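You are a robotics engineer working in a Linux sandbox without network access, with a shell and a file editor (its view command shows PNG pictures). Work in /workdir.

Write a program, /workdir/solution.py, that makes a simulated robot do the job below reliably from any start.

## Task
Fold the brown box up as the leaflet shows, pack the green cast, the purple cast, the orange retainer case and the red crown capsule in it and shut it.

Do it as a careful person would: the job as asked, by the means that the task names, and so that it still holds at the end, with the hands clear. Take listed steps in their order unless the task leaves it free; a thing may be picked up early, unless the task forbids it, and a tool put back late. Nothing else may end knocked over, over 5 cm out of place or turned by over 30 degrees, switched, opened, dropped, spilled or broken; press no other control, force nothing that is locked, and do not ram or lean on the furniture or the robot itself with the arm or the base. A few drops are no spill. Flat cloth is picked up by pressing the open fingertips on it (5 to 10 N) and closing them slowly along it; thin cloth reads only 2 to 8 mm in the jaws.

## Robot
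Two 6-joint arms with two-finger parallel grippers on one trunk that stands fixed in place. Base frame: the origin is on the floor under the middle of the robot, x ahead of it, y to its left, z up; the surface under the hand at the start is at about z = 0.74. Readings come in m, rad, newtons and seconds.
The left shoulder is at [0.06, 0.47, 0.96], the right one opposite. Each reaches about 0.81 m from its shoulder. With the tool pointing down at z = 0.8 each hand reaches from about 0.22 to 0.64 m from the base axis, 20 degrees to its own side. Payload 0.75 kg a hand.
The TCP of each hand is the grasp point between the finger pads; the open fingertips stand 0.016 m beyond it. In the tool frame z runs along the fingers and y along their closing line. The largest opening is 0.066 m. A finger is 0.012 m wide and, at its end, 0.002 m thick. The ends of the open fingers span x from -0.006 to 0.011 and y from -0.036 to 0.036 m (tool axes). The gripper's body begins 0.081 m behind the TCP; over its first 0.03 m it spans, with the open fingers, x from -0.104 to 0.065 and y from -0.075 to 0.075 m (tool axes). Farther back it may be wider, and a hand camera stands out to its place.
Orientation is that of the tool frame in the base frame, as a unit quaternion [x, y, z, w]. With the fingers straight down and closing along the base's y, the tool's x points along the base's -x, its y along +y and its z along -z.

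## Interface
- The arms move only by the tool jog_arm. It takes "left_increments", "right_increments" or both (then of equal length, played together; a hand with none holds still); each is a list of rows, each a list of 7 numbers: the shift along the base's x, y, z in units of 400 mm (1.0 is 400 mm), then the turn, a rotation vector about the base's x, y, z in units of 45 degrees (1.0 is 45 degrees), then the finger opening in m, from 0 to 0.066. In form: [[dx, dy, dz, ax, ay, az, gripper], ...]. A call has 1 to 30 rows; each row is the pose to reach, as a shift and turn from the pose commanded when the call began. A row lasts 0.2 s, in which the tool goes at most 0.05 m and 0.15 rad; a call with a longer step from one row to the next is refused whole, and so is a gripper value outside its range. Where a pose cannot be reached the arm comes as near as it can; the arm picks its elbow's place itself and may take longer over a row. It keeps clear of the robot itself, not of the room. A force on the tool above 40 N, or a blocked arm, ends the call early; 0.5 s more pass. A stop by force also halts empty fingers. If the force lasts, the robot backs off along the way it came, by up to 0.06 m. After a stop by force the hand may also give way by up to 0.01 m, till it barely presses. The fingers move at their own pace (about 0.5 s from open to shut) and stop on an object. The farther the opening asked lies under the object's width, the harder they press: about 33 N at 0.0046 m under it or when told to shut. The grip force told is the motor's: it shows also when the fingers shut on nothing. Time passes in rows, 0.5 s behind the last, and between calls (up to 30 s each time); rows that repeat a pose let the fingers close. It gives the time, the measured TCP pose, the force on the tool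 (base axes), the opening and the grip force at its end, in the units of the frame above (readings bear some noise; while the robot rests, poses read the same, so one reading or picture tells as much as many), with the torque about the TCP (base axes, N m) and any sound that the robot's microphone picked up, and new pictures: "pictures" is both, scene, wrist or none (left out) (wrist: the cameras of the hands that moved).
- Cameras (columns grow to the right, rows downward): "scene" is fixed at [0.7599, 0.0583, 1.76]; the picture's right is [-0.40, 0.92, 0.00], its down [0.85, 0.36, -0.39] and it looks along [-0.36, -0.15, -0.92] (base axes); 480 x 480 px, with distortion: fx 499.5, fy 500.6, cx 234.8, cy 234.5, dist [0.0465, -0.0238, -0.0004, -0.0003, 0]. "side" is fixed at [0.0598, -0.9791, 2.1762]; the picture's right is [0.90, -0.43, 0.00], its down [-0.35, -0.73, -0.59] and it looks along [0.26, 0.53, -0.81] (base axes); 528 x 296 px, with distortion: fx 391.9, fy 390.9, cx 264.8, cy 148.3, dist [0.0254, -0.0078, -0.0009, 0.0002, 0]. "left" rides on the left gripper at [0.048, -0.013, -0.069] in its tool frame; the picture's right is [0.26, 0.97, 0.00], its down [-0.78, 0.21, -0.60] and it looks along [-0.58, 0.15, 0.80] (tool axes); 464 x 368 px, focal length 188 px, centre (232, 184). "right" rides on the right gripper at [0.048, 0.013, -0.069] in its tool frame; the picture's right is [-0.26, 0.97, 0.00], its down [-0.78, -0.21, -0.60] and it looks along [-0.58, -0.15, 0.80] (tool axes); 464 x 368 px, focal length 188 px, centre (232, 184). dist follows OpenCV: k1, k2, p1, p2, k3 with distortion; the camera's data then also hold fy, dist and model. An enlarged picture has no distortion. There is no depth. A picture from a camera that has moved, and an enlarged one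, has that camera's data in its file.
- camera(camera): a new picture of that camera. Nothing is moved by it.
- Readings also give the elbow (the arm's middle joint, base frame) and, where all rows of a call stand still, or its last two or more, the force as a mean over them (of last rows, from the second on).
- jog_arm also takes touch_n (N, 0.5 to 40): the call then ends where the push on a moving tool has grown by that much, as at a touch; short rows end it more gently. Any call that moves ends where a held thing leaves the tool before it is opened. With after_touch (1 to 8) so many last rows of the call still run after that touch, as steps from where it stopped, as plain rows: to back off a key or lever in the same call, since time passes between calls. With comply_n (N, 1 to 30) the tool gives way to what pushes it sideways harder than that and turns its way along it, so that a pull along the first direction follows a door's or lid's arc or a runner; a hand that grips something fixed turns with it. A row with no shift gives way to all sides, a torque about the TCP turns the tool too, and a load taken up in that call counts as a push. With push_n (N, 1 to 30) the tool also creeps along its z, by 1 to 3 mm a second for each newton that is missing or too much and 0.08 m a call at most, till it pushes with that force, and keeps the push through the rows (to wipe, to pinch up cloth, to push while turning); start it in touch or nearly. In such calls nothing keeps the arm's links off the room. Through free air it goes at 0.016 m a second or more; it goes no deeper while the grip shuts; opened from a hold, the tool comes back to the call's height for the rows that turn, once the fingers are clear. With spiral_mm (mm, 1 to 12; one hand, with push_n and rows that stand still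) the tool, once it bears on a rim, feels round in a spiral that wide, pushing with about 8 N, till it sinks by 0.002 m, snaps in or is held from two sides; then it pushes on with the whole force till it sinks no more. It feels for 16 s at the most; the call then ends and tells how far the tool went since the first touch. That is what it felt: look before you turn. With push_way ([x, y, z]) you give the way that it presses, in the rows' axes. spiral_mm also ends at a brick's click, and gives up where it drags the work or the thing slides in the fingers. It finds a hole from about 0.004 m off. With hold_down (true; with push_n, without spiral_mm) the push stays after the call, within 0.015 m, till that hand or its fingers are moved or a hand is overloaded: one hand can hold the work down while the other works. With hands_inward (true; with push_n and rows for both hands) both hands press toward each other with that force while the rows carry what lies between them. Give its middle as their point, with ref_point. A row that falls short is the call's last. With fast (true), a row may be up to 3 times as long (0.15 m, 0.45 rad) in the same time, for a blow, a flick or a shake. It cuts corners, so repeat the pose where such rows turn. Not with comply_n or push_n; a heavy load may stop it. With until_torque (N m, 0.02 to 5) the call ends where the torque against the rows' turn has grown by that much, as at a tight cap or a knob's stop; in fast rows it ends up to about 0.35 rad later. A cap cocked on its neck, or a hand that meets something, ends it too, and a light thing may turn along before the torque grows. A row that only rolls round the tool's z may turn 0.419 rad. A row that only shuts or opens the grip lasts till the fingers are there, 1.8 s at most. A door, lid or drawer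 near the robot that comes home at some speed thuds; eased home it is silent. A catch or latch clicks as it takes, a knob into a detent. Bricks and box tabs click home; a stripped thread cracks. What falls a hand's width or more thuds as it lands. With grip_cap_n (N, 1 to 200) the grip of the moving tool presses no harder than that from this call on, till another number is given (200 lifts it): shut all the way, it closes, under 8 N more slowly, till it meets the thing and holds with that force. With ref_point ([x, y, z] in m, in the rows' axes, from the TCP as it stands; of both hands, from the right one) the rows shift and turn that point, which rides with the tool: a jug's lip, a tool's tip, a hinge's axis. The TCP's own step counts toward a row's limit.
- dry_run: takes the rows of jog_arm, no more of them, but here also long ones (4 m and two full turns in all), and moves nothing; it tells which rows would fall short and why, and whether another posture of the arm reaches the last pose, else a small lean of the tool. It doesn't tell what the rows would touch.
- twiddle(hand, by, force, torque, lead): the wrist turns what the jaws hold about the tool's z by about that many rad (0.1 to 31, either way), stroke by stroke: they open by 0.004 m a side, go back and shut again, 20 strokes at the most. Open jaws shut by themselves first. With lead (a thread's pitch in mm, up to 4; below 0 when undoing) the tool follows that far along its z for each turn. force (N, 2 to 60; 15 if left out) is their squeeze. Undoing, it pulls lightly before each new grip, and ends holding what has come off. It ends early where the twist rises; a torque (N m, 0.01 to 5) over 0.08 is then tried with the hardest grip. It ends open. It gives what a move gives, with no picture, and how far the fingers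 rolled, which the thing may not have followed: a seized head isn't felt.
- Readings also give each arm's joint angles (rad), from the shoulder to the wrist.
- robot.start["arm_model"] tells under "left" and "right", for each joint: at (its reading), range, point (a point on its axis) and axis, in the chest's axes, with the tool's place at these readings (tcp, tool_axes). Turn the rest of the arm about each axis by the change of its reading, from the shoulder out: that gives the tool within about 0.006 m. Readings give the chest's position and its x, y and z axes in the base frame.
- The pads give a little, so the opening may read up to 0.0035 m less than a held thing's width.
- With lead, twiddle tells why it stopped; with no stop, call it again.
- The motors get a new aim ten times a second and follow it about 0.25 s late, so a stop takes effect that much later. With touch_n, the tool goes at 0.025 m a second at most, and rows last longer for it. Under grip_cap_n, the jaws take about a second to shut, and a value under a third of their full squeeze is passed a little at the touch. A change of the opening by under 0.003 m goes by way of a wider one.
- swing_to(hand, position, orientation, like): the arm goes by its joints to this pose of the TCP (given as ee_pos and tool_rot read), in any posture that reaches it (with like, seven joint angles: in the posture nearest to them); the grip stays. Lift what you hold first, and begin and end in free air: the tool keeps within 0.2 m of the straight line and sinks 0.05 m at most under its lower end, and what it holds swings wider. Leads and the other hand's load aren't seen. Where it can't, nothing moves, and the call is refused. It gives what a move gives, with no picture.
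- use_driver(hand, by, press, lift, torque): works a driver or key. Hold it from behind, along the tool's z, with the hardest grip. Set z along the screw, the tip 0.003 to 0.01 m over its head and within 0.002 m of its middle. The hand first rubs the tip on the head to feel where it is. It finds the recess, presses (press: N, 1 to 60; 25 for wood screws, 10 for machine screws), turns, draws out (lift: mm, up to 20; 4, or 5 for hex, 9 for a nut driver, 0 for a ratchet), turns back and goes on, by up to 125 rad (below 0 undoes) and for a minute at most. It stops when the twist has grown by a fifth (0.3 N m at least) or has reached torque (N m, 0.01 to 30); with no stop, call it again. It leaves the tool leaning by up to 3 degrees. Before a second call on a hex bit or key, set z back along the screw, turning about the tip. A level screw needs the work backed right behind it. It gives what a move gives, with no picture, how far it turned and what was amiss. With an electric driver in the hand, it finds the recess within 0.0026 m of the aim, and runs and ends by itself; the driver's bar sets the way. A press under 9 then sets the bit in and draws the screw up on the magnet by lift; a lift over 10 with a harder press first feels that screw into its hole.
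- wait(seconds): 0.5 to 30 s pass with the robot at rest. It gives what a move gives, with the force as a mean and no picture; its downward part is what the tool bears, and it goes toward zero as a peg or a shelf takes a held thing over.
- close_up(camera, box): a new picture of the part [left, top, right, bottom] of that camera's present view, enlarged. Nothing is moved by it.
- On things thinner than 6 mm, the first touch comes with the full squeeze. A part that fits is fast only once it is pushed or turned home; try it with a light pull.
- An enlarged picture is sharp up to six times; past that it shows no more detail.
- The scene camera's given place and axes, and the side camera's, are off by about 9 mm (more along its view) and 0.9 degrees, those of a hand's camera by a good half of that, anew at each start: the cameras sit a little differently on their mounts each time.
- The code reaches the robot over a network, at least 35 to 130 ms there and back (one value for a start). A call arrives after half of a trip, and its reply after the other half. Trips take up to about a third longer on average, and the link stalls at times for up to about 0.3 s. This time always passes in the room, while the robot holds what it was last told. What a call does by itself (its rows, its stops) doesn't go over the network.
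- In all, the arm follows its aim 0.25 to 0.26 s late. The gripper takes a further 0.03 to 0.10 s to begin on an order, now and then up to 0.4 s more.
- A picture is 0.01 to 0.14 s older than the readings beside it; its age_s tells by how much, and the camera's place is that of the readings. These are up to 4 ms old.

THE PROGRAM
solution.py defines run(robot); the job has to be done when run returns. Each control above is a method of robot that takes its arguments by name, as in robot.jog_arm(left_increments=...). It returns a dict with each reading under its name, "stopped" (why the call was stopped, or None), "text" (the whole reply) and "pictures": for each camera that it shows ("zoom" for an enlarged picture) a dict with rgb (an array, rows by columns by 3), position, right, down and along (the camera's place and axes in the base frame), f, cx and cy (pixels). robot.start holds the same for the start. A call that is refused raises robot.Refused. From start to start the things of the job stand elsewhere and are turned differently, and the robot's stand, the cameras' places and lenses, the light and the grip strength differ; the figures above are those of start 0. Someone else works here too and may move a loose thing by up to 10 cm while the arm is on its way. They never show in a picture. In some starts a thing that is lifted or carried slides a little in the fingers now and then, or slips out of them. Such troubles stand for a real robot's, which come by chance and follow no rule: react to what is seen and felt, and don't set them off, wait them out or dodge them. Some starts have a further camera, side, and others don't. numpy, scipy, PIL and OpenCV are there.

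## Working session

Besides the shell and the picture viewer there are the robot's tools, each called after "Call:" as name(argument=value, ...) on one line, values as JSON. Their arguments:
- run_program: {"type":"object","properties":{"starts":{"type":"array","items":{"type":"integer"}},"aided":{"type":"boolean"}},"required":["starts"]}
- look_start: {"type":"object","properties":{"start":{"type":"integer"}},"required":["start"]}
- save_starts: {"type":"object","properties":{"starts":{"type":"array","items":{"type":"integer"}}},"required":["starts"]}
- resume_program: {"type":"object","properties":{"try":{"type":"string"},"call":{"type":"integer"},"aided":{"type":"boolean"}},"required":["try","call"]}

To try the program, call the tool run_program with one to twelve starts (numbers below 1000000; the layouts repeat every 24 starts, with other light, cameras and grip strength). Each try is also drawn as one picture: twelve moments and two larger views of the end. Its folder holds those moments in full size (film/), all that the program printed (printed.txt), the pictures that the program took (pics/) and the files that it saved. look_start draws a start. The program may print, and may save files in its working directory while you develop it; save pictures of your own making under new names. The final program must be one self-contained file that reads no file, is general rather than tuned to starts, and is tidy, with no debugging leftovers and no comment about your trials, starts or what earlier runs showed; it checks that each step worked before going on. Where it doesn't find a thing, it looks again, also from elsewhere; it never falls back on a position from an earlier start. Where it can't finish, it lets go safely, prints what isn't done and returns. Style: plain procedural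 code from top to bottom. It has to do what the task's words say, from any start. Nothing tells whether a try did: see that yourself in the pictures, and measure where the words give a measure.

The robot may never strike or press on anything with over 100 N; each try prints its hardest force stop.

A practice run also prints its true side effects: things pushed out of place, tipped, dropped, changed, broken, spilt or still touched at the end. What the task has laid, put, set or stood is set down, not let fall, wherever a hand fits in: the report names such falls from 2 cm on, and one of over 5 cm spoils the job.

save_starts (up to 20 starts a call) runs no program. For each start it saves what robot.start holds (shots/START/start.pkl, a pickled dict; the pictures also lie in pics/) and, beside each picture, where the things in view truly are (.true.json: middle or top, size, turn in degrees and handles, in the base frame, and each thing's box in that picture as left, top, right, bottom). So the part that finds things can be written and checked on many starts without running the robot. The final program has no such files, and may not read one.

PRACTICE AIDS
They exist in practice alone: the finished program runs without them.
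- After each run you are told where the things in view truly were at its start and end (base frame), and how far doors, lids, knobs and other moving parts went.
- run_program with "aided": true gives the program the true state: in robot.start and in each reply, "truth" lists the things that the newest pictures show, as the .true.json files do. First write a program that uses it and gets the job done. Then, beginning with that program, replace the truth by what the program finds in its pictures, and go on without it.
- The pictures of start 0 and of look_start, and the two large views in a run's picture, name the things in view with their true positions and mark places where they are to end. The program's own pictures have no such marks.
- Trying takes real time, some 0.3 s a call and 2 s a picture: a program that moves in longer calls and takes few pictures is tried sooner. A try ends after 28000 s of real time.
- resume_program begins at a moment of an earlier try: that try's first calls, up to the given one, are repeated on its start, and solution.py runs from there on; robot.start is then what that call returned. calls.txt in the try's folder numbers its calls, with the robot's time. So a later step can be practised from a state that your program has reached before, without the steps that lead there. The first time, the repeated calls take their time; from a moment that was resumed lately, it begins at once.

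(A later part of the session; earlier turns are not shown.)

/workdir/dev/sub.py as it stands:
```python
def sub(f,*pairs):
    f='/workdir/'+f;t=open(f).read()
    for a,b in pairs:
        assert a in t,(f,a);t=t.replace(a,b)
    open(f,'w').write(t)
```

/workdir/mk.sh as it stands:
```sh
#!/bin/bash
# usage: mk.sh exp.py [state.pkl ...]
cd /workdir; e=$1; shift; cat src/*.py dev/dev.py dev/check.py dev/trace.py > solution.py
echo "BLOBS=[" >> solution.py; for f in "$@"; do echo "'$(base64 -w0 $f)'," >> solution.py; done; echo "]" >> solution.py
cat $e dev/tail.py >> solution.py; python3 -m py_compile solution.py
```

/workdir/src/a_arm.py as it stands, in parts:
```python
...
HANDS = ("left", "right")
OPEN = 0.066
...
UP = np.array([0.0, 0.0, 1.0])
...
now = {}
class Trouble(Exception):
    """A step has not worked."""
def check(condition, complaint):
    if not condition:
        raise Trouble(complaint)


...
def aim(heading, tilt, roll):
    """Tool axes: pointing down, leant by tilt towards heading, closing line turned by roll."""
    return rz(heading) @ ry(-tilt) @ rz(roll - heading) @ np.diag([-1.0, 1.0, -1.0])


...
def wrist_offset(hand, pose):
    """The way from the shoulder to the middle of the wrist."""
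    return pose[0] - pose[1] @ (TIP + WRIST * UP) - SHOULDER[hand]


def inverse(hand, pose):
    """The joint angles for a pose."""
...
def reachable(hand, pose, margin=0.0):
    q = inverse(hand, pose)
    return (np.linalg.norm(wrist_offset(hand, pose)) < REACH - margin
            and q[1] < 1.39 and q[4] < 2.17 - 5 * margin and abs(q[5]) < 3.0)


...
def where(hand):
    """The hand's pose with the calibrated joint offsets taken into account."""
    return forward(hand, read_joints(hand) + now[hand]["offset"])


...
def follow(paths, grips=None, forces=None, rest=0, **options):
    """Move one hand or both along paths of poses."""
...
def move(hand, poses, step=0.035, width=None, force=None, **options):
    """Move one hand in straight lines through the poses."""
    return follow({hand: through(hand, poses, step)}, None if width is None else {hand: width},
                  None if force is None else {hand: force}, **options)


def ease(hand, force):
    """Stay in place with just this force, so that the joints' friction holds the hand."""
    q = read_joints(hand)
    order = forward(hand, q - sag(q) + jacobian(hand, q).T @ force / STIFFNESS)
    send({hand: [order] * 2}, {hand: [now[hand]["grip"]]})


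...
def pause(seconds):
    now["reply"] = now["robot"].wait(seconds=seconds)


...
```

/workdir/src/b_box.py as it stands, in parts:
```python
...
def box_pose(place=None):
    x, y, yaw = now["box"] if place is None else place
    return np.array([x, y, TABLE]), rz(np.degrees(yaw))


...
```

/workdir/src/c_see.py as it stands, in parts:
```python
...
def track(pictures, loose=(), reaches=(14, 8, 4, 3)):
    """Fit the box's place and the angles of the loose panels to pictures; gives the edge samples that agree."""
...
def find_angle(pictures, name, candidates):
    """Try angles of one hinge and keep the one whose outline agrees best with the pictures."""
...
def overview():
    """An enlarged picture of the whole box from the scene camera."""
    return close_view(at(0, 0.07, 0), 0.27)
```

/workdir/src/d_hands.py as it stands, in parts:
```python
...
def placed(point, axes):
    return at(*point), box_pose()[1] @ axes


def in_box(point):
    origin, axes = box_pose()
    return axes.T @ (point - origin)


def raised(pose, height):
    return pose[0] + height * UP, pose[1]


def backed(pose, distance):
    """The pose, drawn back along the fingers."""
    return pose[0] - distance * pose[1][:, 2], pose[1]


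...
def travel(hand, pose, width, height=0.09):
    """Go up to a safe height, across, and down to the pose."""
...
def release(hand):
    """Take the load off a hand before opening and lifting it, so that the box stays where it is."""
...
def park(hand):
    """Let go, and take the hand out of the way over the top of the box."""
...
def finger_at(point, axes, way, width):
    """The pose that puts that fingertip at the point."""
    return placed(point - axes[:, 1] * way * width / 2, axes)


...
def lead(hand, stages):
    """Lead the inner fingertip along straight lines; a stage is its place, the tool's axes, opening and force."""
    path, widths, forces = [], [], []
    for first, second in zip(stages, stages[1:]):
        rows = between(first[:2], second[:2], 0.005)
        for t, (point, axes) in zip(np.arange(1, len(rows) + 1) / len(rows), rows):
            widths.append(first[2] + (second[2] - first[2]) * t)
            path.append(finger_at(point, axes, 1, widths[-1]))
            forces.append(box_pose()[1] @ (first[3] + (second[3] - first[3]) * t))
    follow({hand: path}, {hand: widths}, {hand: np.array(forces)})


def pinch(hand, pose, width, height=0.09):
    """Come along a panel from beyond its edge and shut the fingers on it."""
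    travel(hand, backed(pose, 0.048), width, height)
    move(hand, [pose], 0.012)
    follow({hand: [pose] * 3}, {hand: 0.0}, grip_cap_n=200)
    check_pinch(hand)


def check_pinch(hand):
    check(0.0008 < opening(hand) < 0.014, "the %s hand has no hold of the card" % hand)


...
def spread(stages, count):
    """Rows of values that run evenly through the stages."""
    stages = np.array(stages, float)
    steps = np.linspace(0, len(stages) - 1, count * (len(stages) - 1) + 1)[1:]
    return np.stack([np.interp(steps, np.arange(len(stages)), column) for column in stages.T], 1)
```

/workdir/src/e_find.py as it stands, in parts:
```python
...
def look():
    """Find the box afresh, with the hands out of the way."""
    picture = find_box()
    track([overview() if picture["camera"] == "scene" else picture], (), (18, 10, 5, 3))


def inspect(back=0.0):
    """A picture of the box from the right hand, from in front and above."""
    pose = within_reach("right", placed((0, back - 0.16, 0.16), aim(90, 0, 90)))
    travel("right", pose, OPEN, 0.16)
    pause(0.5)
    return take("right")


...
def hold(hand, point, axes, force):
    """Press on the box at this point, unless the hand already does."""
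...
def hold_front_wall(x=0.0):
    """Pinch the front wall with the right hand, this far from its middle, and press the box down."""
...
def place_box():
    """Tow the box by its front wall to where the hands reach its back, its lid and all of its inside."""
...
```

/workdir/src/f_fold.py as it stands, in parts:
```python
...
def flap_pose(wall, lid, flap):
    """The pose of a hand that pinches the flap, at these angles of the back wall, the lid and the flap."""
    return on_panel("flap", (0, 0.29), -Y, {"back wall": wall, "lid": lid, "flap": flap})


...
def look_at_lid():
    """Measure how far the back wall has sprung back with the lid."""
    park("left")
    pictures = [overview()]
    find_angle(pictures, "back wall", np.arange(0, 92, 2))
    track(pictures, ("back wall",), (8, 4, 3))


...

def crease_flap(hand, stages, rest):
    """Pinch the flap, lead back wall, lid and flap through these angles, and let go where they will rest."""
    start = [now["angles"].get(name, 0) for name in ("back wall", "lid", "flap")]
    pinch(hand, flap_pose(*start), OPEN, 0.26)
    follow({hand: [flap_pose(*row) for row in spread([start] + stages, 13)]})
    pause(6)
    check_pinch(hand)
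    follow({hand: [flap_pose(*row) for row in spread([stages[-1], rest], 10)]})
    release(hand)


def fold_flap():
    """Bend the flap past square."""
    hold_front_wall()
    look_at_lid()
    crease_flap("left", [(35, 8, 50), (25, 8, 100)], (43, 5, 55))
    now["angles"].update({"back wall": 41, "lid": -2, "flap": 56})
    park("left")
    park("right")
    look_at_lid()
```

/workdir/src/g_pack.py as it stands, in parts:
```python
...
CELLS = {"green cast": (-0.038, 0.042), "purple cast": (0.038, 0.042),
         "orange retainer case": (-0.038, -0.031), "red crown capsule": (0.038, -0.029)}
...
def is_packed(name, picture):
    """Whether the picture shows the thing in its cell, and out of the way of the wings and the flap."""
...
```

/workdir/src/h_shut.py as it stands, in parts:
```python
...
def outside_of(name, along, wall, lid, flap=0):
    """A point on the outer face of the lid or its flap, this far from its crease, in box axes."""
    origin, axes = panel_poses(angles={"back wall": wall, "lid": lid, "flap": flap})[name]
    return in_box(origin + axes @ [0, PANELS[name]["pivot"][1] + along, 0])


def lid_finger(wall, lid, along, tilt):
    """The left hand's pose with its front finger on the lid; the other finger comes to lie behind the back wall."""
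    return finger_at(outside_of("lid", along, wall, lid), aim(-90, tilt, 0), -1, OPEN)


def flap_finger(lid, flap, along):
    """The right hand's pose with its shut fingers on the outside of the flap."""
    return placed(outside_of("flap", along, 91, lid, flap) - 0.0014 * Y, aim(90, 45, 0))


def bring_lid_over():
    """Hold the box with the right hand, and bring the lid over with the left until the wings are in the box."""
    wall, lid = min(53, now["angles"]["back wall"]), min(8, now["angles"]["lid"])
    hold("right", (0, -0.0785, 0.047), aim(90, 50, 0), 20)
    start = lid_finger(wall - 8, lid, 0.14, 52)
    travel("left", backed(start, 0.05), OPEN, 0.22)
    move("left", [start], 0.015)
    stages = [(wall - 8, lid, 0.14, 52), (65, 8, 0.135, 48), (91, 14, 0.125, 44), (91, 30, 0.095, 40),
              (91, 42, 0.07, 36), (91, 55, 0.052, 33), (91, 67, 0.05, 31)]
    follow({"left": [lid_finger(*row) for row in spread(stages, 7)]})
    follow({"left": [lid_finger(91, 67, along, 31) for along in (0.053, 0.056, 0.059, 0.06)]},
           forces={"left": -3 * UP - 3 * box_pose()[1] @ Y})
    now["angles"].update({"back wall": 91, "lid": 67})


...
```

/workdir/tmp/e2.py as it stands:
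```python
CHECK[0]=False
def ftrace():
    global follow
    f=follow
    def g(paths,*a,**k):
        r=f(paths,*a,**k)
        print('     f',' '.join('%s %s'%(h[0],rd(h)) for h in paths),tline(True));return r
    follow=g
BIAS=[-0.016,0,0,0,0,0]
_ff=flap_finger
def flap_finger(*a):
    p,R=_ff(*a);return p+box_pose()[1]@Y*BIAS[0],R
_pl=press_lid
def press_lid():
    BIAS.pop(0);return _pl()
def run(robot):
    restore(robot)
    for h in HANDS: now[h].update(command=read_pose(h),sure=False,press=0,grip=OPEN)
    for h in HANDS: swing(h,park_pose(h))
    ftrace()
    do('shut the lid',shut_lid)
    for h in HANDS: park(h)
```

```bash
cd /workdir; grep -v "find_thing.*inf" $(ls -d runs/*_start107 | tail -1)/log.txt | cut -c1-170 | tail -n +28 | head -70
```

```text
Trying to shut the lid: the lid has sprung open.
     f r tip[ -85.1 -433.1  240.9] w66.0 F[8 3 1] d(4 -4 0.2)
   match 0.66
   look  (378.6 -29.4 -53.5) d(3 -1 0.1)
   match 0.66
   look  (378.7 -29.5 -52.8) d(3 -1 0.0)
     f r tip[  32.2 -159.2  158.9] w66.0 F[-6 -7 -2] d(3 -1 0.0)
   track 419 {'back wall': (49, 12), 'lid': (56, 79)}
     f r tip[ -1.4   8.7 204.9] w66.0 F[2 1 4] d(3 -2 0.1) fbe=86 bw=50 nbe=86
     f r tip[ -1.6  39.9 168.5] w66.0 F[-6 -9  0] d(3 -2 0.1)
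     f r tip[ -1.1  65.4 190.3] w1.6 F[ 7 11  0] d(3 -2 0.1) flap=25
   check_pinch right  w1.6 d(3 -2 0.1)
   pinch right  w1.6 d(3 -2 0.1)
     f r tip[  0.7 163.6 177.4] w1.6 F[ -7 -10   4] d(6 18 0.1) gre@[-35  58  17] y-94 t0 pur@[41 60 17] y-91 t0 ora@[-34 -14  16] y-93 t0 red@[ 41 -10  14] y-93 t0 flap=
   check_pinch right  w1.6 d(6 18 0.1)
     f r tip[  0.1  90.2 190.7] w1.6 F[ 6 10  0] d(5 18 0.1) flap=46 lid=50 bw=52 fbe=86 nbe=86
     f r tip[  1.9  41.3 205.9] w26.8 F[ 6  8 -2] d(5 18 0.1) flap=45
     f r tip[ -87.9 -430.3  237.3] w65.6 F[1 0 5] d(5 18 0.1)
   match 0.66
   look  (380.8 -8.7 -58.2) d(3 -1 0.3)
     f r tip[ -1.9 -96.5  63.9] w34.8 F[-2 -2  2] d(3 -1 0.3)
     f r tip[  0.6 -97.1  16.4] w34.8 F[1 2 3] d(3 -1 0.3)
     f r tip[  0.8 -83.7  15.4] w8.4 F[-1 -3  0] d(3 -2 0.3) wt=86
   check_pinch right  w8.4 d(3 -2 0.3)
   pinch right  w8.4 d(3 -2 0.3)
     f r tip[ -0.2 -82.7  15.2] w8.4 F[ 5  8 10] d(3 -2 0.0) gre@[-37  39  17] y-93 t0 pur@[38 40 17] y-90 t0 ora@[-36 -33  16] y-92 t0 red@[ 39 -29  14] y-92 t0 iw=94
     f r tip[  0.3 -94.7  66.3] w33.2 F[-1 -1 -5] d(3 -2 0.0) wt=85
     f r tip[ -93.1 -431.5  241.3] w66.0 F[6 3 1] d(3 -2 0.0)
   match 0.64
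   look  (384.1 -25.2 -51.2) d(4 -2 -0.1)
   find_angle back wall 54  
   track 240 {'back wall': (53, 10)}
     f r tip[  0.3 -79.1  61.8] w0.0 F[-6 -4  4] d(4 -2 -0.3)
     f r tip[  0.9 -78.4  53.3] w0.0 F[-6 -4  4] d(4 -2 -0.3)
     f r tip[ -0.3 -79.3  48.6] w0.0 F[ 4  3 26] d(4 -2 -0.3)
   refine   d(4 -2 -0.3)
     f l tip[ -1.1 236.9 174.9] w65.6 F[2 1 3] d(4 -2 -0.3)
     f l tip[  0.4 198.9 144.7] w65.6 F[-8  2  3] d(4 -2 -0.3)
   >> stopped in row 29 (left hand): the force on the tool passed its limit at 40 N (the readings are from after the stop); the commanded pose is now the measured one
     f l tip[  7.3  26.1 147.5] w65.6 F[2 0 2] d(8 -5 -2.3) gre@[-30  31  17] y-93 t0 pur@[46 27 17] y-97 t0 ora@[-32 -34  16] y-95 t0 red@[ 44 -34  14] y-94 t0 lid=63 fw
   >> stopped in row 3 (left hand): the force on the tool passed its limit at 43 N (the readings are from after the stop); the commanded pose is now the measured one
     f l tip[ 15.4  20.5 143.1] w66.0 F[ 6 -5  2] d(15 -12 -3.3) gre@[-22  22  17] y-94 t0 pur@[53 18 17] y-100 t0 ora@[-26 -40  16] y-96 t0 red@[ 49 -42  14] y-96 t0 lid
     f r tip[ 19.8 -86.8 151.1] w0.0 F[-1 -2 -5] d(15 -12 -3.3) fbe=108 nbe=109 fw=89
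     f r tip[ 16.1 -44.3 120.3] w0.0 F[-6 -5  2] d(15 -12 -3.3) fbe=106 nbe=107
     f r tip[ 14.5 -48.2  99.4] w0.0 F[1 1 4] l tip[-5.8 21.3 56.5] w65.6 F[-7 10  6] d(10 -79 2.7) gre@[-26 -40  17] y-89 t0 pur@[ 49 -40  17] y-96 t0 ora@[ -26 -102   1
     f r tip[ 15.6 -53.   91.5] w0.0 F[0 1 3] l tip[-4.8 20.  53.8] w65.6 F[-9 13  9] d(11 -81 2.7) flap=40 nbe=87 fbe=87
     f r tip[ 34.7 -56.5 153.5] w0.0 F[ 8  6 -4] d(14 -86 4.7) gre@[-23 -49  17] y-87 t0 pur@[ 52 -46  17] y-94 t0 ora@[ -21 -110   16] y-88 t0 red@[  55 -104   14] y-90 
     f r tip[ 19.5 -62.4 119.2] w24.0 F[-7 -9  0] d(14 -90 4.7) gre@[-23 -52  17] y-87 t0 pur@[ 52 -50  17] y-94 t0 ora@[ -21 -114   16] y-88 t0 red@[  55 -108   14] y-90
     f r tip[ 15.5 -69.9  71.8] w24.0 F[ 2 -2  9] d(9 -101 2.7) gre@[-26 -63  17] y-89 t0 pur@[ 49 -62  17] y-95 t0 ora@[ -25 -125   16] y-90 t0 red@[  50 -120   14] y-91
   pressed tip[ 14.  -70.4  68.7] w24.0 F[ 0 -3  6] [ 14.  -58.7  71. ] d(8 -102 3.7) bw=25 lid=73 fbe=82 nbe=82
     f l tip[-9.7 41.1 81.6] w65.6 F[10 -9 -4] d(8 -102 3.7) lid=75 flap=92 bw=23
     f l tip[-11.5  44.5 103.3] w65.6 F[ 1  0 -6] d(8 -102 3.7)
     f l tip[-135.3  407.5  239.9] w65.6 F[ 7 -2  2] d(8 -102 3.7) lid=76 bw=22
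     f r tip[ 33.3 -55.4 132.5] w24.0 F[ 0 -1 -6] d(8 -102 3.7) flap=52 lid=52 fs=89 bw=27
     f r tip[ -76.6 -419.1  275.2] w66.0 F[7 3 2] d(8 -102 3.7)
     f r tip[  49.6 -145.7  193.2] w66.0 F[-8 -7 -3] d(8 -102 3.7)
   find_thing green cast ((350.1 -86.2 67.5) 1.1)  
   find_thing green cast ((353.8 -79.0 5) 2.5)  
   find_thing purple cast ((425.5 -88.1 -94.8) 1.7)  
   find_thing purple cast ((425.5 -85.3 -121.0) 3.8)  
   find_thing orange retainer case ((346.3 -149.1 6) 1.1)  
   find_thing red crown capsule ((452.5 -60.5 1.37) 17.4)  
   find_thing red crown capsule ((424.3 -147.3 -35.7) 0.7)  
   track 97 {}
Trying to shut the lid: the lid is not level.
     f r tip[ -99.7 -416.5  275.1] w66.0 F[8 1 2] d(5 -105 0.5)
   match 0.66
   track 38 {}
   look  (394.5 -13.1 -148.1) d(-3 -114 9.5)
     f r tip[ -39.9 -438.4  276. ] w66.0 F[7 1 3] d(-3 -114 9.5)
```

```bash
cd /workdir && PYTHONPATH=dev python3 - <<'E'
from sub import sub
s=open('src/f_fold.py').read();i=s.index('def crease_flap(')
s=s[:i]+'''def fold_flap():
    """Pinch the flap and bend it past square."""
    hold_front_wall()
    look_at_lid()
    wall, lid, flap = (now["angles"].get(name, 0) for name in ("back wall", "lid", "flap"))
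    # On a lid that stands upright the flap is out of the wrist's reach, and the fingers straighten it.
    start = wall, lid, min(flap, 85 - wall - lid)
    pinch("left", flap_pose(*start), OPEN, 0.26)
    follow({"left": [flap_pose(*row) for row in spread([start, (35, 8, 50), (25, 8, 100)], 13)]})
    pause(6)
    check_pinch("left")
    follow({"left": [flap_pose(*row) for row in spread([(25, 8, 100), (43, 5 + lid / 3, 55)], 10)]})
    release("left")
    now["angles"].update({"back wall": 41, "lid": max(-2, lid - 10), "flap": 56})
    park("left")
    park("right")
    look_at_lid()
'''
open('src/f_fold.py','w').write(s)
s=open('src/h_shut.py').read();i=s.index('def bring_lid_over(')
s=s[:i]+'''def push_lid():
    """Bring a straight lid over with one finger; its stiff crease takes the back wall up first."""
    wall, lid = min(53, now["angles"]["back wall"]), min(8, now["angles"]["lid"])
    start = lid_finger(wall - 8, lid, 0.14, 52)
    travel("left", backed(start, 0.05), OPEN, 0.22)
    move("left", [start], 0.015)
    stages = [(wall - 8, lid, 0.14, 52), (65, 8, 0.135, 48), (91, 14, 0.125, 44), (91, 30, 0.095, 40),
              (91, 42, 0.07, 36), (91, 55, 0.052, 33), (91, 67, 0.05, 31)]
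    return follow({"left": [lid_finger(*row) for row in spread(stages, 7)]})


def push_back_wall():
    """Bring a lid over that is already creased: push the back wall up, then open the other finger over the lid."""
    stages = [(outside_of("back wall", 0.037, wall, 0), aim(-90, tilt, 0), width, -push * Y)
              for wall, tilt, width, push in ((30, 58, 0, 0), (60, 58, 0, 1), (91, 58, 0, 3), (91, 58, 0.03, 3),
                                              (91, 50, OPEN, 3), (91, 31, OPEN, 3))]
    travel("left", backed(placed(*stages[0][:2]), 0.05), 0.0, 0.12)
    move("left", [placed(*stages[0][:2])], 0.015)
    return lead("left", stages)


def bring_lid_over():
    """Hold the box with the right hand, and bring the lid over with the left until the wings are in the box."""
    hold("right", (0, -0.0785, 0.047), aim(90, 50, 0), 20)
    unhindered = push_lid() if now["angles"]["lid"] < 25 else push_back_wall()
    # From here on, the lid would spring back to these angles if it were let go.
    now["angles"].update({"back wall": 50, "lid": 45})
    check(unhindered and follow({"left": [lid_finger(91, 67, along, 31) for along in (0.053, 0.056, 0.059, 0.06)]},
                                forces={"left": -3 * UP - 3 * box_pose()[1] @ Y}), "the lid does not come over")


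def tuck_flap():
    """Push the flap well in with the right hand, and lower the lid so that the flap passes behind the front wall."""
    ahead = box_pose()[1] @ Y
    ease("right", -3 * UP)
    now["right"]["press"] = 0
    move("right", [backed(where("right"), 0.04), backed(flap_finger(67, 40, 0.024), 0.02)], 0.012)
    follow({"right": [flap_finger(*row) for row in spread([(67, 40, 0.024), (67, 80, 0.023), (68, 118, 0.022)], 5)]},
           forces={"right": ahead * np.linspace(0, 7, 10)[:, None]})
    for stages in ([(68, 118, 0.022, 31), (75, 118, 0.024, 25)], [(75, 118, 0.024, 25), (81, 112, 0.016, 20)]):
        rows = spread(stages, 4)
        follow({"right": [flap_finger(lid, flap, along) for lid, flap, along, _ in rows],
                "left": [lid_finger(91, lid, 0.061, tilt) for lid, _, _, tilt in rows]},
               forces={"right": 7 * ahead - 2 * UP, "left": -6 * UP - 5 * ahead})
    move("right", [raised(backed(where("right"), 0.02), 0.01)], 0.008)


def press_lid():
    """Press the lid level, with one finger on its edge and one on the front wall; tells whether it went down."""
    axes = aim(90, 8, 0)
    move("right", [placed((0, -0.085, 0.09), aim(90, 35, 0)), placed((0, -0.064, 0.085), axes)], 0.012, width=0.024)
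    move("right", [placed((0, -0.064, 0.05), axes)], 0.004, force=-10 * UP)
    now["right"]["press"] = 10
    pause(12)
    flush = in_box(where("right")[0])[2] < 0.058
    move("left", [backed(where("left"), 0.05)], 0.012)
    return flush


def shut_lid():
    """Shut the lid, and make sure with the hands clear that it stays so."""
    look()
    place_box()
    if now["angles"]["lid"] > 25:
        pictures = [overview(), inspect()]
        find_angle(pictures, "lid", np.arange(-5, 66, 4))
        track(pictures, ("back wall", "lid"), (10, 5, 3))
    if now["angles"]["flap"] < 40:
        fold_flap()
    look_at_lid()
    bring_lid_over()
    tuck_flap()
    flush = press_lid()
    for hand in HANDS:
        park(hand)
    pictures = [overview(), inspect()]
    if any(is_packed(name, picture) for name in CELLS for picture in pictures):
        # A flap that has missed the box is pressed flat, and the lid springs up.
        now["angles"].update({"back wall": 50, "lid": 54, "flap": 25})
        raise Trouble("the lid has sprung open")
    now["angles"].update({"back wall": 90, "lid": 90, "flap": 90})
    track(pictures, (), (10, 5, 3))
    check(flush and find_angle(pictures, "lid", np.arange(60, 96, 3)) > 82, "the lid is not level")
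'''
open('src/h_shut.py','w').write(s)
sub('src/d_hands.py',('    follow({hand: path}, {hand: widths}, {hand: np.array(forces)})','    return follow({hand: path}, {hand: widths}, {hand: np.array(forces)})'))
E
cat > tmp/t2.py <<'E'
import numpy as np,sys
G={};exec(''.join(open(f).read() for f in sorted(__import__('glob').glob('/workdir/src/*.py'))),G);globals().update(G)
now['angles']={}
for bx in ((0.373,-0.037,-0.1),(0.397,-0.037,0.0),(0.397,-0.037,-0.1),(0.373,-0.013,0)):
  now['box']=np.array(bx);print(bx,end=' ')
  P=[flap_pose(50,55,-20),backed(flap_pose(50,55,-20),0.048),flap_pose(43,32,15),flap_pose(43,23,55)]
  P+=[finger_at(outside_of("back wall", 0.037, w, 0), aim(-90, t, 0),1,o) for w,t,o in((30,58,0),(91,58,0),(91,50,OPEN))]
  P+=[backed(P[4],0.05)]
  print(*['%d r%.3f l%.2f p%.2f|'%(reachable('left',p),np.linalg.norm(wrist_offset('left',p)),*inverse('left',p)[[1,4]]) for p in P])
E
python3 tmp/t2.py
```

```text
(0.373, -0.037, -0.1) 1 r0.562 l0.85 p1.46| 1 r0.577 l0.84 p1.62| 1 r0.519 l0.67 p1.39| 1 r0.570 l0.97 p1.88| 1 r0.414 l0.97 p0.87| 1 r0.425 l0.95 p0.83| 1 r0.441 l0.86 p0.71| 1 r0.393 l0.87 p0.92|
(0.397, -0.037, 0.0) 1 r0.570 l0.89 p1.49| 1 r0.585 l0.89 p1.65| 1 r0.524 l0.69 p1.40| 1 r0.580 l1.02 p1.95| 1 r0.409 l0.96 p0.82| 1 r0.422 l0.94 p0.77| 1 r0.441 l0.86 p0.64| 1 r0.384 l0.86 p0.87|
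(0.397, -0.037, -0.1) 1 r0.576 l0.92 p1.53| 1 r0.591 l0.94 p1.70| 1 r0.535 l0.73 p1.43| 1 r0.584 l1.05 p1.93| 1 r0.435 l1.01 p0.89| 1 r0.445 l0.98 p0.85| 1 r0.460 l0.91 p0.74| 1 r0.415 l0.91 p0.94|
(0.373, -0.013, 0) 1 r0.538 l0.74 p1.38| 1 r0.554 l0.72 p1.52| 1 r0.493 l0.57 p1.33| 1 r0.547 l0.86 p1.83| 1 r0.377 l0.92 p0.85| 1 r0.389 l0.88 p0.80| 1 r0.407 l0.79 p0.64| 1 r0.352 l0.81 p0.89|
```

```bash
cd /workdir && PYTHONPATH=dev python3 - <<'E'
from sub import sub
sub('src/f_fold.py',('''    # On a lid that stands upright the flap is out of the wrist's reach, and the fingers straighten it.
    start = wall, lid, min(flap, 85 - wall - lid)
''','''    # If the flap leans away from the hand, the fingers come from above and straighten it.
    lean = max(0, wall + lid + flap - 85)
    start = wall, lid + lean / 12, flap - lean * 13 / 12
'''))
sub('src/h_shut.py',
('''    move("right", [placed((0, -0.085, 0.09), aim(90, 35, 0)), placed((0, -0.064, 0.085), axes)], 0.012, width=0.024)
''','''    travel("right", placed((0, -0.064, 0.085), axes), 0.024)
'''),
('''def shut_lid():
    """Shut the lid, and make sure with the hands clear that it stays so."""
    look()
    place_box()
    if now["angles"]["lid"] > 25:
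        pictures = [overview(), inspect()]
        find_angle(pictures, "lid", np.arange(-5, 66, 4))
        track(pictures, ("back wall", "lid"), (10, 5, 3))
    if now["angles"]["flap"] < 40:
        fold_flap()
    look_at_lid()
    bring_lid_over()
    tuck_flap()
    flush = press_lid()
''','''def prepare_lid():
    """See how the open lid stands, and crease its flap again if that has been flattened."""
    place_box()
    if now["angles"]["lid"] > 25:
        pictures = [overview(), inspect()]
        find_angle(pictures, "lid", np.arange(-5, 66, 4))
        track(pictures, ("back wall", "lid"), (10, 5, 3))
    if now["angles"]["flap"] < 40:
        fold_flap()
    look_at_lid()


def shut_lid():
    """Shut the lid, and make sure with the hands clear that it stays so."""
    look()
    if now["angles"]["back wall"] < 80:
        prepare_lid()
        bring_lid_over()
        tuck_flap()
    flush = press_lid()
'''))
E
./mk.sh tmp/e2.py runs/049_start105/state_379.pkl runs/049_start107/state_422.pkl
```

```text
(no output)
```

Call:
resume_program(try="049_start107", call=422, aided=true)

```text
start 107: the program ran to its end; ended at 1203 s after 154 calls; force stops 0; side effects: none; picture: runs/055_start107/film.png
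truly, at the start (base frame, m): brown box middle [0.39, 0.0, 0.741], turned 2.0 degrees; green cast middle [0.362, -0.237, 0.758], turned -88.0 degrees; brown box inside top [0.39, 0.002, 0.743], turned 2.0 degrees; purple cast middle [0.468, -0.317, 0.758], turned -88.0 degrees; orange retainer case middle [0.465, -0.231, 0.757], turned -88.0 degrees; red crown capsule middle [0.368, -0.326, 0.755], turned -88.0 degrees; teal t-shirt middle [0.436, -0.55, 0.785], its own corners (two of the hem, then the upper outer ends) [[0.48, -0.414, 0.746], [0.454, -0.55, 0.745], [0.359, -0.464, 0.747], [0.515, -0.48, 0.745]], the middle of its top edge [0.427, -0.69, 0.753], 13% lying open; brown box left side middle [0.276, -0.005, 0.741], turned to 0.0 degrees (shut 90.0, open 0.0); dispatch tray middle [0.416, -0.277, 0.746], turned -88.0 degrees; brown box left back ear middle [0.272, 0.099, 0.741], turned to 0.0 degrees (shut 90.0, open 0.0); brown box back wall middle [0.386, 0.104, 0.741], turned to -0.0 degrees (shut 90.0, open 0.0); brown box left front ear middle [0.28, -0.111, 0.741], turned to -0.0 degrees (shut 90.0, open 0.0); grey laundry basket middle [0.565, -0.55, 0.765], turned -90.0 degrees; brown box front wall middle [0.394, -0.104, 0.741], turned to -0.0 degrees (shut 90.0, open 0.0); brown box left lid wing middle [0.278, 0.202, 0.741], turned to 0.0 degrees (shut 90.0, open 0.0); brown box wall top middle [0.395, -0.13, 0.741], turned to -0.0 degrees (shut 90.0, open 0.0)
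truly, at the end (base frame, m): brown box middle [0.386, -0.03, 0.741], turned -3.0 degrees; green cast middle [0.348, 0.012, 0.757], turned -93.0 degrees; brown box inside top [0.386, -0.029, 0.743], turned -3.0 degrees; purple cast middle [0.423, 0.009, 0.757], turned -90.0 degrees; orange retainer case middle [0.345, -0.063, 0.756], turned -93.0 degrees; red crown capsule middle [0.42, -0.061, 0.754], turned -92.0 degrees; teal t-shirt middle [0.436, -0.55, 0.785], its own corners (two of the hem, then the upper outer ends) [[0.48, -0.414, 0.746], [0.454, -0.55, 0.745], [0.359, -0.464, 0.747], [0.515, -0.48, 0.745]], the middle of its top edge [0.427, -0.69, 0.753], 13% lying open; dispatch tray middle [0.416, -0.277, 0.746], turned -88.0 degrees; folded teal t-shirt middle [0.502, 0.503, 0.769], turned -89.0 degrees; folded teal t-shirt middle [0.507, 0.507, 0.749], turned -91.0 degrees; brown box wall top middle [0.382, -0.109, 0.787], turned to 86.3 degrees (shut 90.0, open 0.0); grey laundry basket middle [0.565, -0.55, 0.765], turned -90.0 degrees; brown box front wall middle [0.382, -0.112, 0.764], turned to 89.3 degrees (shut 90.0, open 0.0); brown box inner wall middle [0.382, -0.105, 0.765], turned to 92.8 degrees (shut 90.0, open 0.0); brown box lid flap middle [0.383, -0.101, 0.77], turned to 87.2 degrees (shut 90.0, open 0.0); brown box left back ear middle [0.323, 0.051, 0.764], turned to 89.3 degrees (shut 90.0, open 0.0)
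truly, parts that move: brown box left side turns from 90 (shut) to 0 (open) degrees: 0 at the start, 0 to 89.1 on the way, 89.1 at the end; brown box left back ear turns from 90 (shut) to 0 (open) degrees: 0 at the start, 0 to 90.1 on the way, 89.3 at the end; brown box back wall turns from 90 (shut) to 0 (open) degrees: -0 at the start, -0 to 90.6 on the way, 87.1 at the end; brown box left front ear turns from 90 (shut) to 0 (open) degrees: -0 at the start, -0 to -0 on the way, -0 at the end; brown box front wall turns from 90 (shut) to 0 (open) degrees: -0 at the start, -0 to 90.7 on the way, 89.3 at the end; brown box left lid wing turns from 90 (shut) to 0 (open) degrees: 0 at the start, 0 to 87.4 on the way, 87.4 at the end; brown box wall top turns from 90 (shut) to 0 (open) degrees: -0 at the start, -0 to 87.3 on the way, 86.3 at the end; brown box lid flap turns from 90 (shut) to 0 (open) degrees: 56.6 at the start, -25.1 to 120.1 on the way, 87.2 at the end
```

```bash
cd /workdir; grep -v "find_thing.*inf" $(ls -d runs/*_start107 | tail -1)/log.txt | sed -E 's/ (gre|pur|ora|red)@\[[^]]*\] y-?[0-9]+ t[0-9]+//g' | cut -c1-150 | tail -n +28 | head -64
```

```text
Trying to shut the lid: the lid has sprung open.
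     f r tip[ -84.7 -431.6  241. ] w66.0 F[7 3 2] d(5 -3 0.2)
   match 0.67
   look  (379.4 -27.5 -51.6) d(4 -1 -0.0)
   match 0.67
   look  (379.5 -27.6 -51.2) d(4 -1 -0.1)
     f r tip[  32.6 -160.4  159.1] w66.0 F[-7 -7 -3] d(4 -1 -0.1)
   find_angle lid 55  
   track 420 {'back wall': (49, 13), 'lid': (55, 83)}
     f r tip[ -0.7 -95.9  65.7] w35.2 F[2 2 4] d(4 -1 -0.1) fbe=86
     f r tip[ -0.1 -96.   16.9] w35.2 F[1 2 4] d(4 -1 -0.1) nbe=86 bw=50
     f r tip[ -0.2 -82.4  16. ] w8.4 F[-8 -9  1] d(4 -1 -0.1) wt=87
   check_pinch right  w8.4 d(4 -1 -0.1)
   pinch right  w8.4 d(4 -1 -0.1)
     f r tip[ -0.1 -82.2  15.9] w8.4 F[-4 -5 19] d(4 -1 -0.1)
   refine   d(3 -2 -0.2)
   find_angle back wall 50  
   track 219 {'back wall': (49, 11)}
     f l tip[ -2.   37.5 259.1] w65.6 F[ 4 -4  3] d(3 -2 -0.2)
     f l tip[ -0.4  33.2 196. ] w65.6 F[1 0 4] d(3 -2 -0.2)
     f l tip[ -0.4  65.4 193.1] w1.6 F[-9  8  0] d(3 -2 -0.2) flap=-25 lid=71 fbe=85
   check_pinch left  w1.6 d(3 -2 -0.2)
   pinch left  w1.6 d(3 -2 -0.2)
     f l tip[ -0.3 238.9 112.2] w2.0 F[-7  6  1] d(3 -1 -0.2) fw=90 flap=96 lid=24 bw=11
   check_pinch left  w2.0 d(3 -1 -0.2)
     f l tip[ -0.5 170.6 181.4] w1.6 F[-10  12  -3] d(3 -1 -0.2) flap=53 lid=39 fbe=82
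     f l tip[-10.4 144.4 213.7] w26.8 F[-12  14  -4] d(3 -1 -0.2) flap=53
     f l tip[-132.3  409.   236.4] w65.6 F[2 0 4] d(3 -1 -0.2) nbe=82 bw=28
     f r tip[  0.  -93.1  66.4] w33.2 F[-1 -1 -6] d(3 -1 -0.2) wt=86 fw=89
     f r tip[ -90.1 -431.2  242.7] w66.0 F[6 3 0] d(3 -1 -0.2)
   find_angle back wall 24  
   track 270 {'back wall': (23, 9)}
   find_angle back wall 24  
   track 270 {'back wall': (23, 9)}
     f r tip[  2.7 -79.3  62.2] w0.0 F[-5 -5  4] d(3 -1 -0.1)
     f r tip[  1.4 -79.1  50.6] w0.0 F[ 0 -1  2] d(3 -1 -0.1)
     f r tip[  1.  -79.3  48.2] w0.0 F[-2  1 28] d(3 -1 -0.1)
   refine   d(3 -1 -0.1)
     f l tip[  0.8 154.7  49.1] w0.0 F[-7  4  4] d(3 -1 -0.1) lid=42
     f l tip[  6.4 119.7  24.1] w0.0 F[-11  19  14] d(4 -3 -0.1) fw=90 bw=32 lid=49 fbe=83 nbe=83
     f l tip[ 0.6 25.3 75.2] w66.0 F[-7  9  4] d(4 -3 -0.1) bw=90 lid=64 fbe=90 nbe=90 nw=87
   lead left True  d(4 -3 -0.1)
     f l tip[-1.7 27.2 67.8] w66.0 F[-10  11   4] d(4 -3 -0.1) flap=55 bw=87 lid=74 fbe=89 nbe=89
     f r tip[   1.5 -100.7  113.7] w0.0 F[ 1 -1 -5] d(4 -4 -0.1) bw=88 flap=54 lid=73 fw=89
     f r tip[  2.2 -63.2  81.1] w0.0 F[ -7 -15   3] d(4 -5 -0.1) flap=116 bw=85 lid=76
     f r tip[  0.8 -65.7  57.4] w0.0 F[ 2 -5  2] l tip[-1.  22.8 59. ] w65.6 F[-6 11  5] d(4 -5 -0.1) flap=120 bw=86 lid=84
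     f r tip[  0.6 -69.6  50.1] w0.0 F[ 3 -2  1] l tip[-1.1 19.  56.3] w65.6 F[-9 12  8] d(4 -5 -0.1) flap=118 bw=90 lid=83
     f r tip[  1.9 -84.2  76.5] w0.0 F[ 5  6 -6] d(4 -5 -0.1) bw=89 lid=87 flap=92 nw=87
     f r tip[ -2.7 -78.5  79.4] w24.0 F[-5 -6  1] d(4 -5 -0.1)
     f r tip[ -6.8 -83.3  47.1] w25.2 F[-6 -8 27] d(4 -5 -0.1) flap=90 fw=91 lid=90
   pressed tip[ -6.1 -82.5  47. ] w24.8 F[-7 -8 25] [ -6.1 -70.2  48.5] d(5 -4 -0.1)
     f l tip[-2.6 36.2 94.3] w65.6 F[ 8 -8 -3] d(5 -4 -0.1) flap=88 bw=88 lid=92
     f l tip[-131.4  410.9  237.8] w65.6 F[-1 -1  5] d(6 -4 -0.1)
     f r tip[ -5.4 -81.   77.9] w24.0 F[-2 -1 -5] d(6 -3 -0.1) fw=89
     f r tip[ -89.6 -432.3  241. ] w66.0 F[8 3 1] d(6 -3 -0.1)
     f r tip[  31.  -159.1  157.7] w66.0 F[-6 -7 -1] d(6 -3 -0.1)
   find_thing red crown capsule ((0.62 -33.1 0.72) 12.5)  
   find_angle lid 87  
  => True d(4 -2 -0.2)
MARK 19 t 1199.0
     f r tip[ -92.2 -429.7  240.8] w66.0 F[8 3 1] d(4 -2 -0.2)
```

```bash
cd /workdir && ls && wc -l src/*.py && cat mk.sh && cat src/h_shut.py
```

```text
__pycache__
bak
dev
mk.sh
pics
runs
shots
solution.py
src
start0
tmp
  260 src/a_arm.py
   95 src/b_box.py
  239 src/c_see.py
   92 src/c_things.py
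  208 src/d_hands.py
  156 src/e_find.py
  195 src/f_fold.py
  111 src/g_pack.py
  109 src/h_shut.py
   40 src/i_run.py
 1505 total
#!/bin/bash
# usage: mk.sh exp.py [state.pkl ...]
cd /workdir; e=$1; shift; cat src/*.py dev/dev.py dev/check.py dev/trace.py > solution.py
echo "BLOBS=[" >> solution.py; for f in "$@"; do echo "'$(base64 -w0 $f)'," >> solution.py; done; echo "]" >> solution.py
cat $e dev/tail.py >> solution.py; python3 -m py_compile solution.py


# ---------------------------------------------------------------- shutting

def outside_of(name, along, wall, lid, flap=0):
    """A point on the outer face of the lid or its flap, this far from its crease, in box axes."""
    origin, axes = panel_poses(angles={"back wall": wall, "lid": lid, "flap": flap})[name]
    return in_box(origin + axes @ [0, PANELS[name]["pivot"][1] + along, 0])


def lid_finger(wall, lid, along, tilt):
    """The left hand's pose with its front finger on the lid; the other finger comes to lie behind the back wall."""
    return finger_at(outside_of("lid", along, wall, lid), aim(-90, tilt, 0), -1, OPEN)


def flap_finger(lid, flap, along):
    """The right hand's pose with its shut fingers on the outside of the flap."""
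    return placed(outside_of("flap", along, 91, lid, flap) - 0.0014 * Y, aim(90, 45, 0))


def push_lid():
    """Bring a straight lid over with one finger; its stiff crease takes the back wall up first."""
    wall, lid = min(53, now["angles"]["back wall"]), min(8, now["angles"]["lid"])
    start = lid_finger(wall - 8, lid, 0.14, 52)
    travel("left", backed(start, 0.05), OPEN, 0.22)
    move("left", [start], 0.015)
    stages = [(wall - 8, lid, 0.14, 52), (65, 8, 0.135, 48), (91, 14, 0.125, 44), (91, 30, 0.095, 40),
              (91, 42, 0.07, 36), (91, 55, 0.052, 33), (91, 67, 0.05, 31)]
    return follow({"left": [lid_finger(*row) for row in spread(stages, 7)]})


def push_back_wall():
    """Bring a lid over that is already creased: push the back wall up, then open the other finger over the lid."""
    stages = [(outside_of("back wall", 0.037, wall, 0), aim(-90, tilt, 0), width, -push * Y)
              for wall, tilt, width, push in ((30, 58, 0, 0), (60, 58, 0, 1), (91, 58, 0, 3), (91, 58, 0.03, 3),
                                              (91, 50, OPEN, 3), (91, 31, OPEN, 3))]
    travel("left", backed(placed(*stages[0][:2]), 0.05), 0.0, 0.12)
    move("left", [placed(*stages[0][:2])], 0.015)
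    return lead("left", stages)


def bring_lid_over():
    """Hold the box with the right hand, and bring the lid over with the left until the wings are in the box."""
    hold("right", (0, -0.0785, 0.047), aim(90, 50, 0), 20)
    unhindered = push_lid() if now["angles"]["lid"] < 25 else push_back_wall()
    # From here on, the lid would spring back to these angles if it were let go.
    now["angles"].update({"back wall": 50, "lid": 45})
    check(unhindered and follow({"left": [lid_finger(91, 67, along, 31) for along in (0.053, 0.056, 0.059, 0.06)]},
                                forces={"left": -3 * UP - 3 * box_pose()[1] @ Y}), "the lid does not come over")


def tuck_flap():
    """Push the flap well in with the right hand, and lower the lid so that the flap passes behind the front wall."""
    ahead = box_pose()[1] @ Y
    ease("right", -3 * UP)
    now["right"]["press"] = 0
    move("right", [backed(where("right"), 0.04), backed(flap_finger(67, 40, 0.024), 0.02)], 0.012)
    follow({"right": [flap_finger(*row) for row in spread([(67, 40, 0.024), (67, 80, 0.023), (68, 118, 0.022)], 5)]},
           forces={"right": ahead * np.linspace(0, 7, 10)[:, None]})
    for stages in ([(68, 118, 0.022, 31), (75, 118, 0.024, 25)], [(75, 118, 0.024, 25), (81, 112, 0.016, 20)]):
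        rows = spread(stages, 4)
        follow({"right": [flap_finger(lid, flap, along) for lid, flap, along, _ in rows],
                "left": [lid_finger(91, lid, 0.061, tilt) for lid, _, _, tilt in rows]},
               forces={"right": 7 * ahead - 2 * UP, "left": -6 * UP - 5 * ahead})
    move("right", [raised(backed(where("right"), 0.02), 0.01)], 0.008)


def press_lid():
    """Press the lid level, with one finger on its edge and one on the front wall; tells whether it went down."""
    axes = aim(90, 8, 0)
    travel("right", placed((0, -0.064, 0.085), axes), 0.024)
    move("right", [placed((0, -0.064, 0.05), axes)], 0.004, force=-10 * UP)
    now["right"]["press"] = 10
    pause(12)
    flush = in_box(where("right")[0])[2] < 0.058
    move("left", [backed(where("left"), 0.05)], 0.012)
    return flush


def prepare_lid():
    """See how the open lid stands, and crease its flap again if that has been flattened."""
    place_box()
    if now["angles"]["lid"] > 25:
        pictures = [overview(), inspect()]
        find_angle(pictures, "lid", np.arange(-5, 66, 4))
        track(pictures, ("back wall", "lid"), (10, 5, 3))
    if now["angles"]["flap"] < 40:
        fold_flap()
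    look_at_lid()


def shut_lid():
    """Shut the lid, and make sure with the hands clear that it stays so."""
    look()
    if now["angles"]["back wall"] < 80:
        prepare_lid()
        bring_lid_over()
        tuck_flap()
    flush = press_lid()
    for hand in HANDS:
        park(hand)
    pictures = [overview(), inspect()]
    if any(is_packed(name, picture) for name in CELLS for picture in pictures):
        # A flap that has missed the box is pressed flat, and the lid springs up.
        now["angles"].update({"back wall": 50, "lid": 54, "flap": 25})
        raise Trouble("the lid has sprung open")
    now["angles"].update({"back wall": 90, "lid": 90, "flap": 90})
    track(pictures, (), (10, 5, 3))
    check(flush and find_angle(pictures, "lid", np.arange(60, 96, 3)) > 82, "the lid is not level")
```

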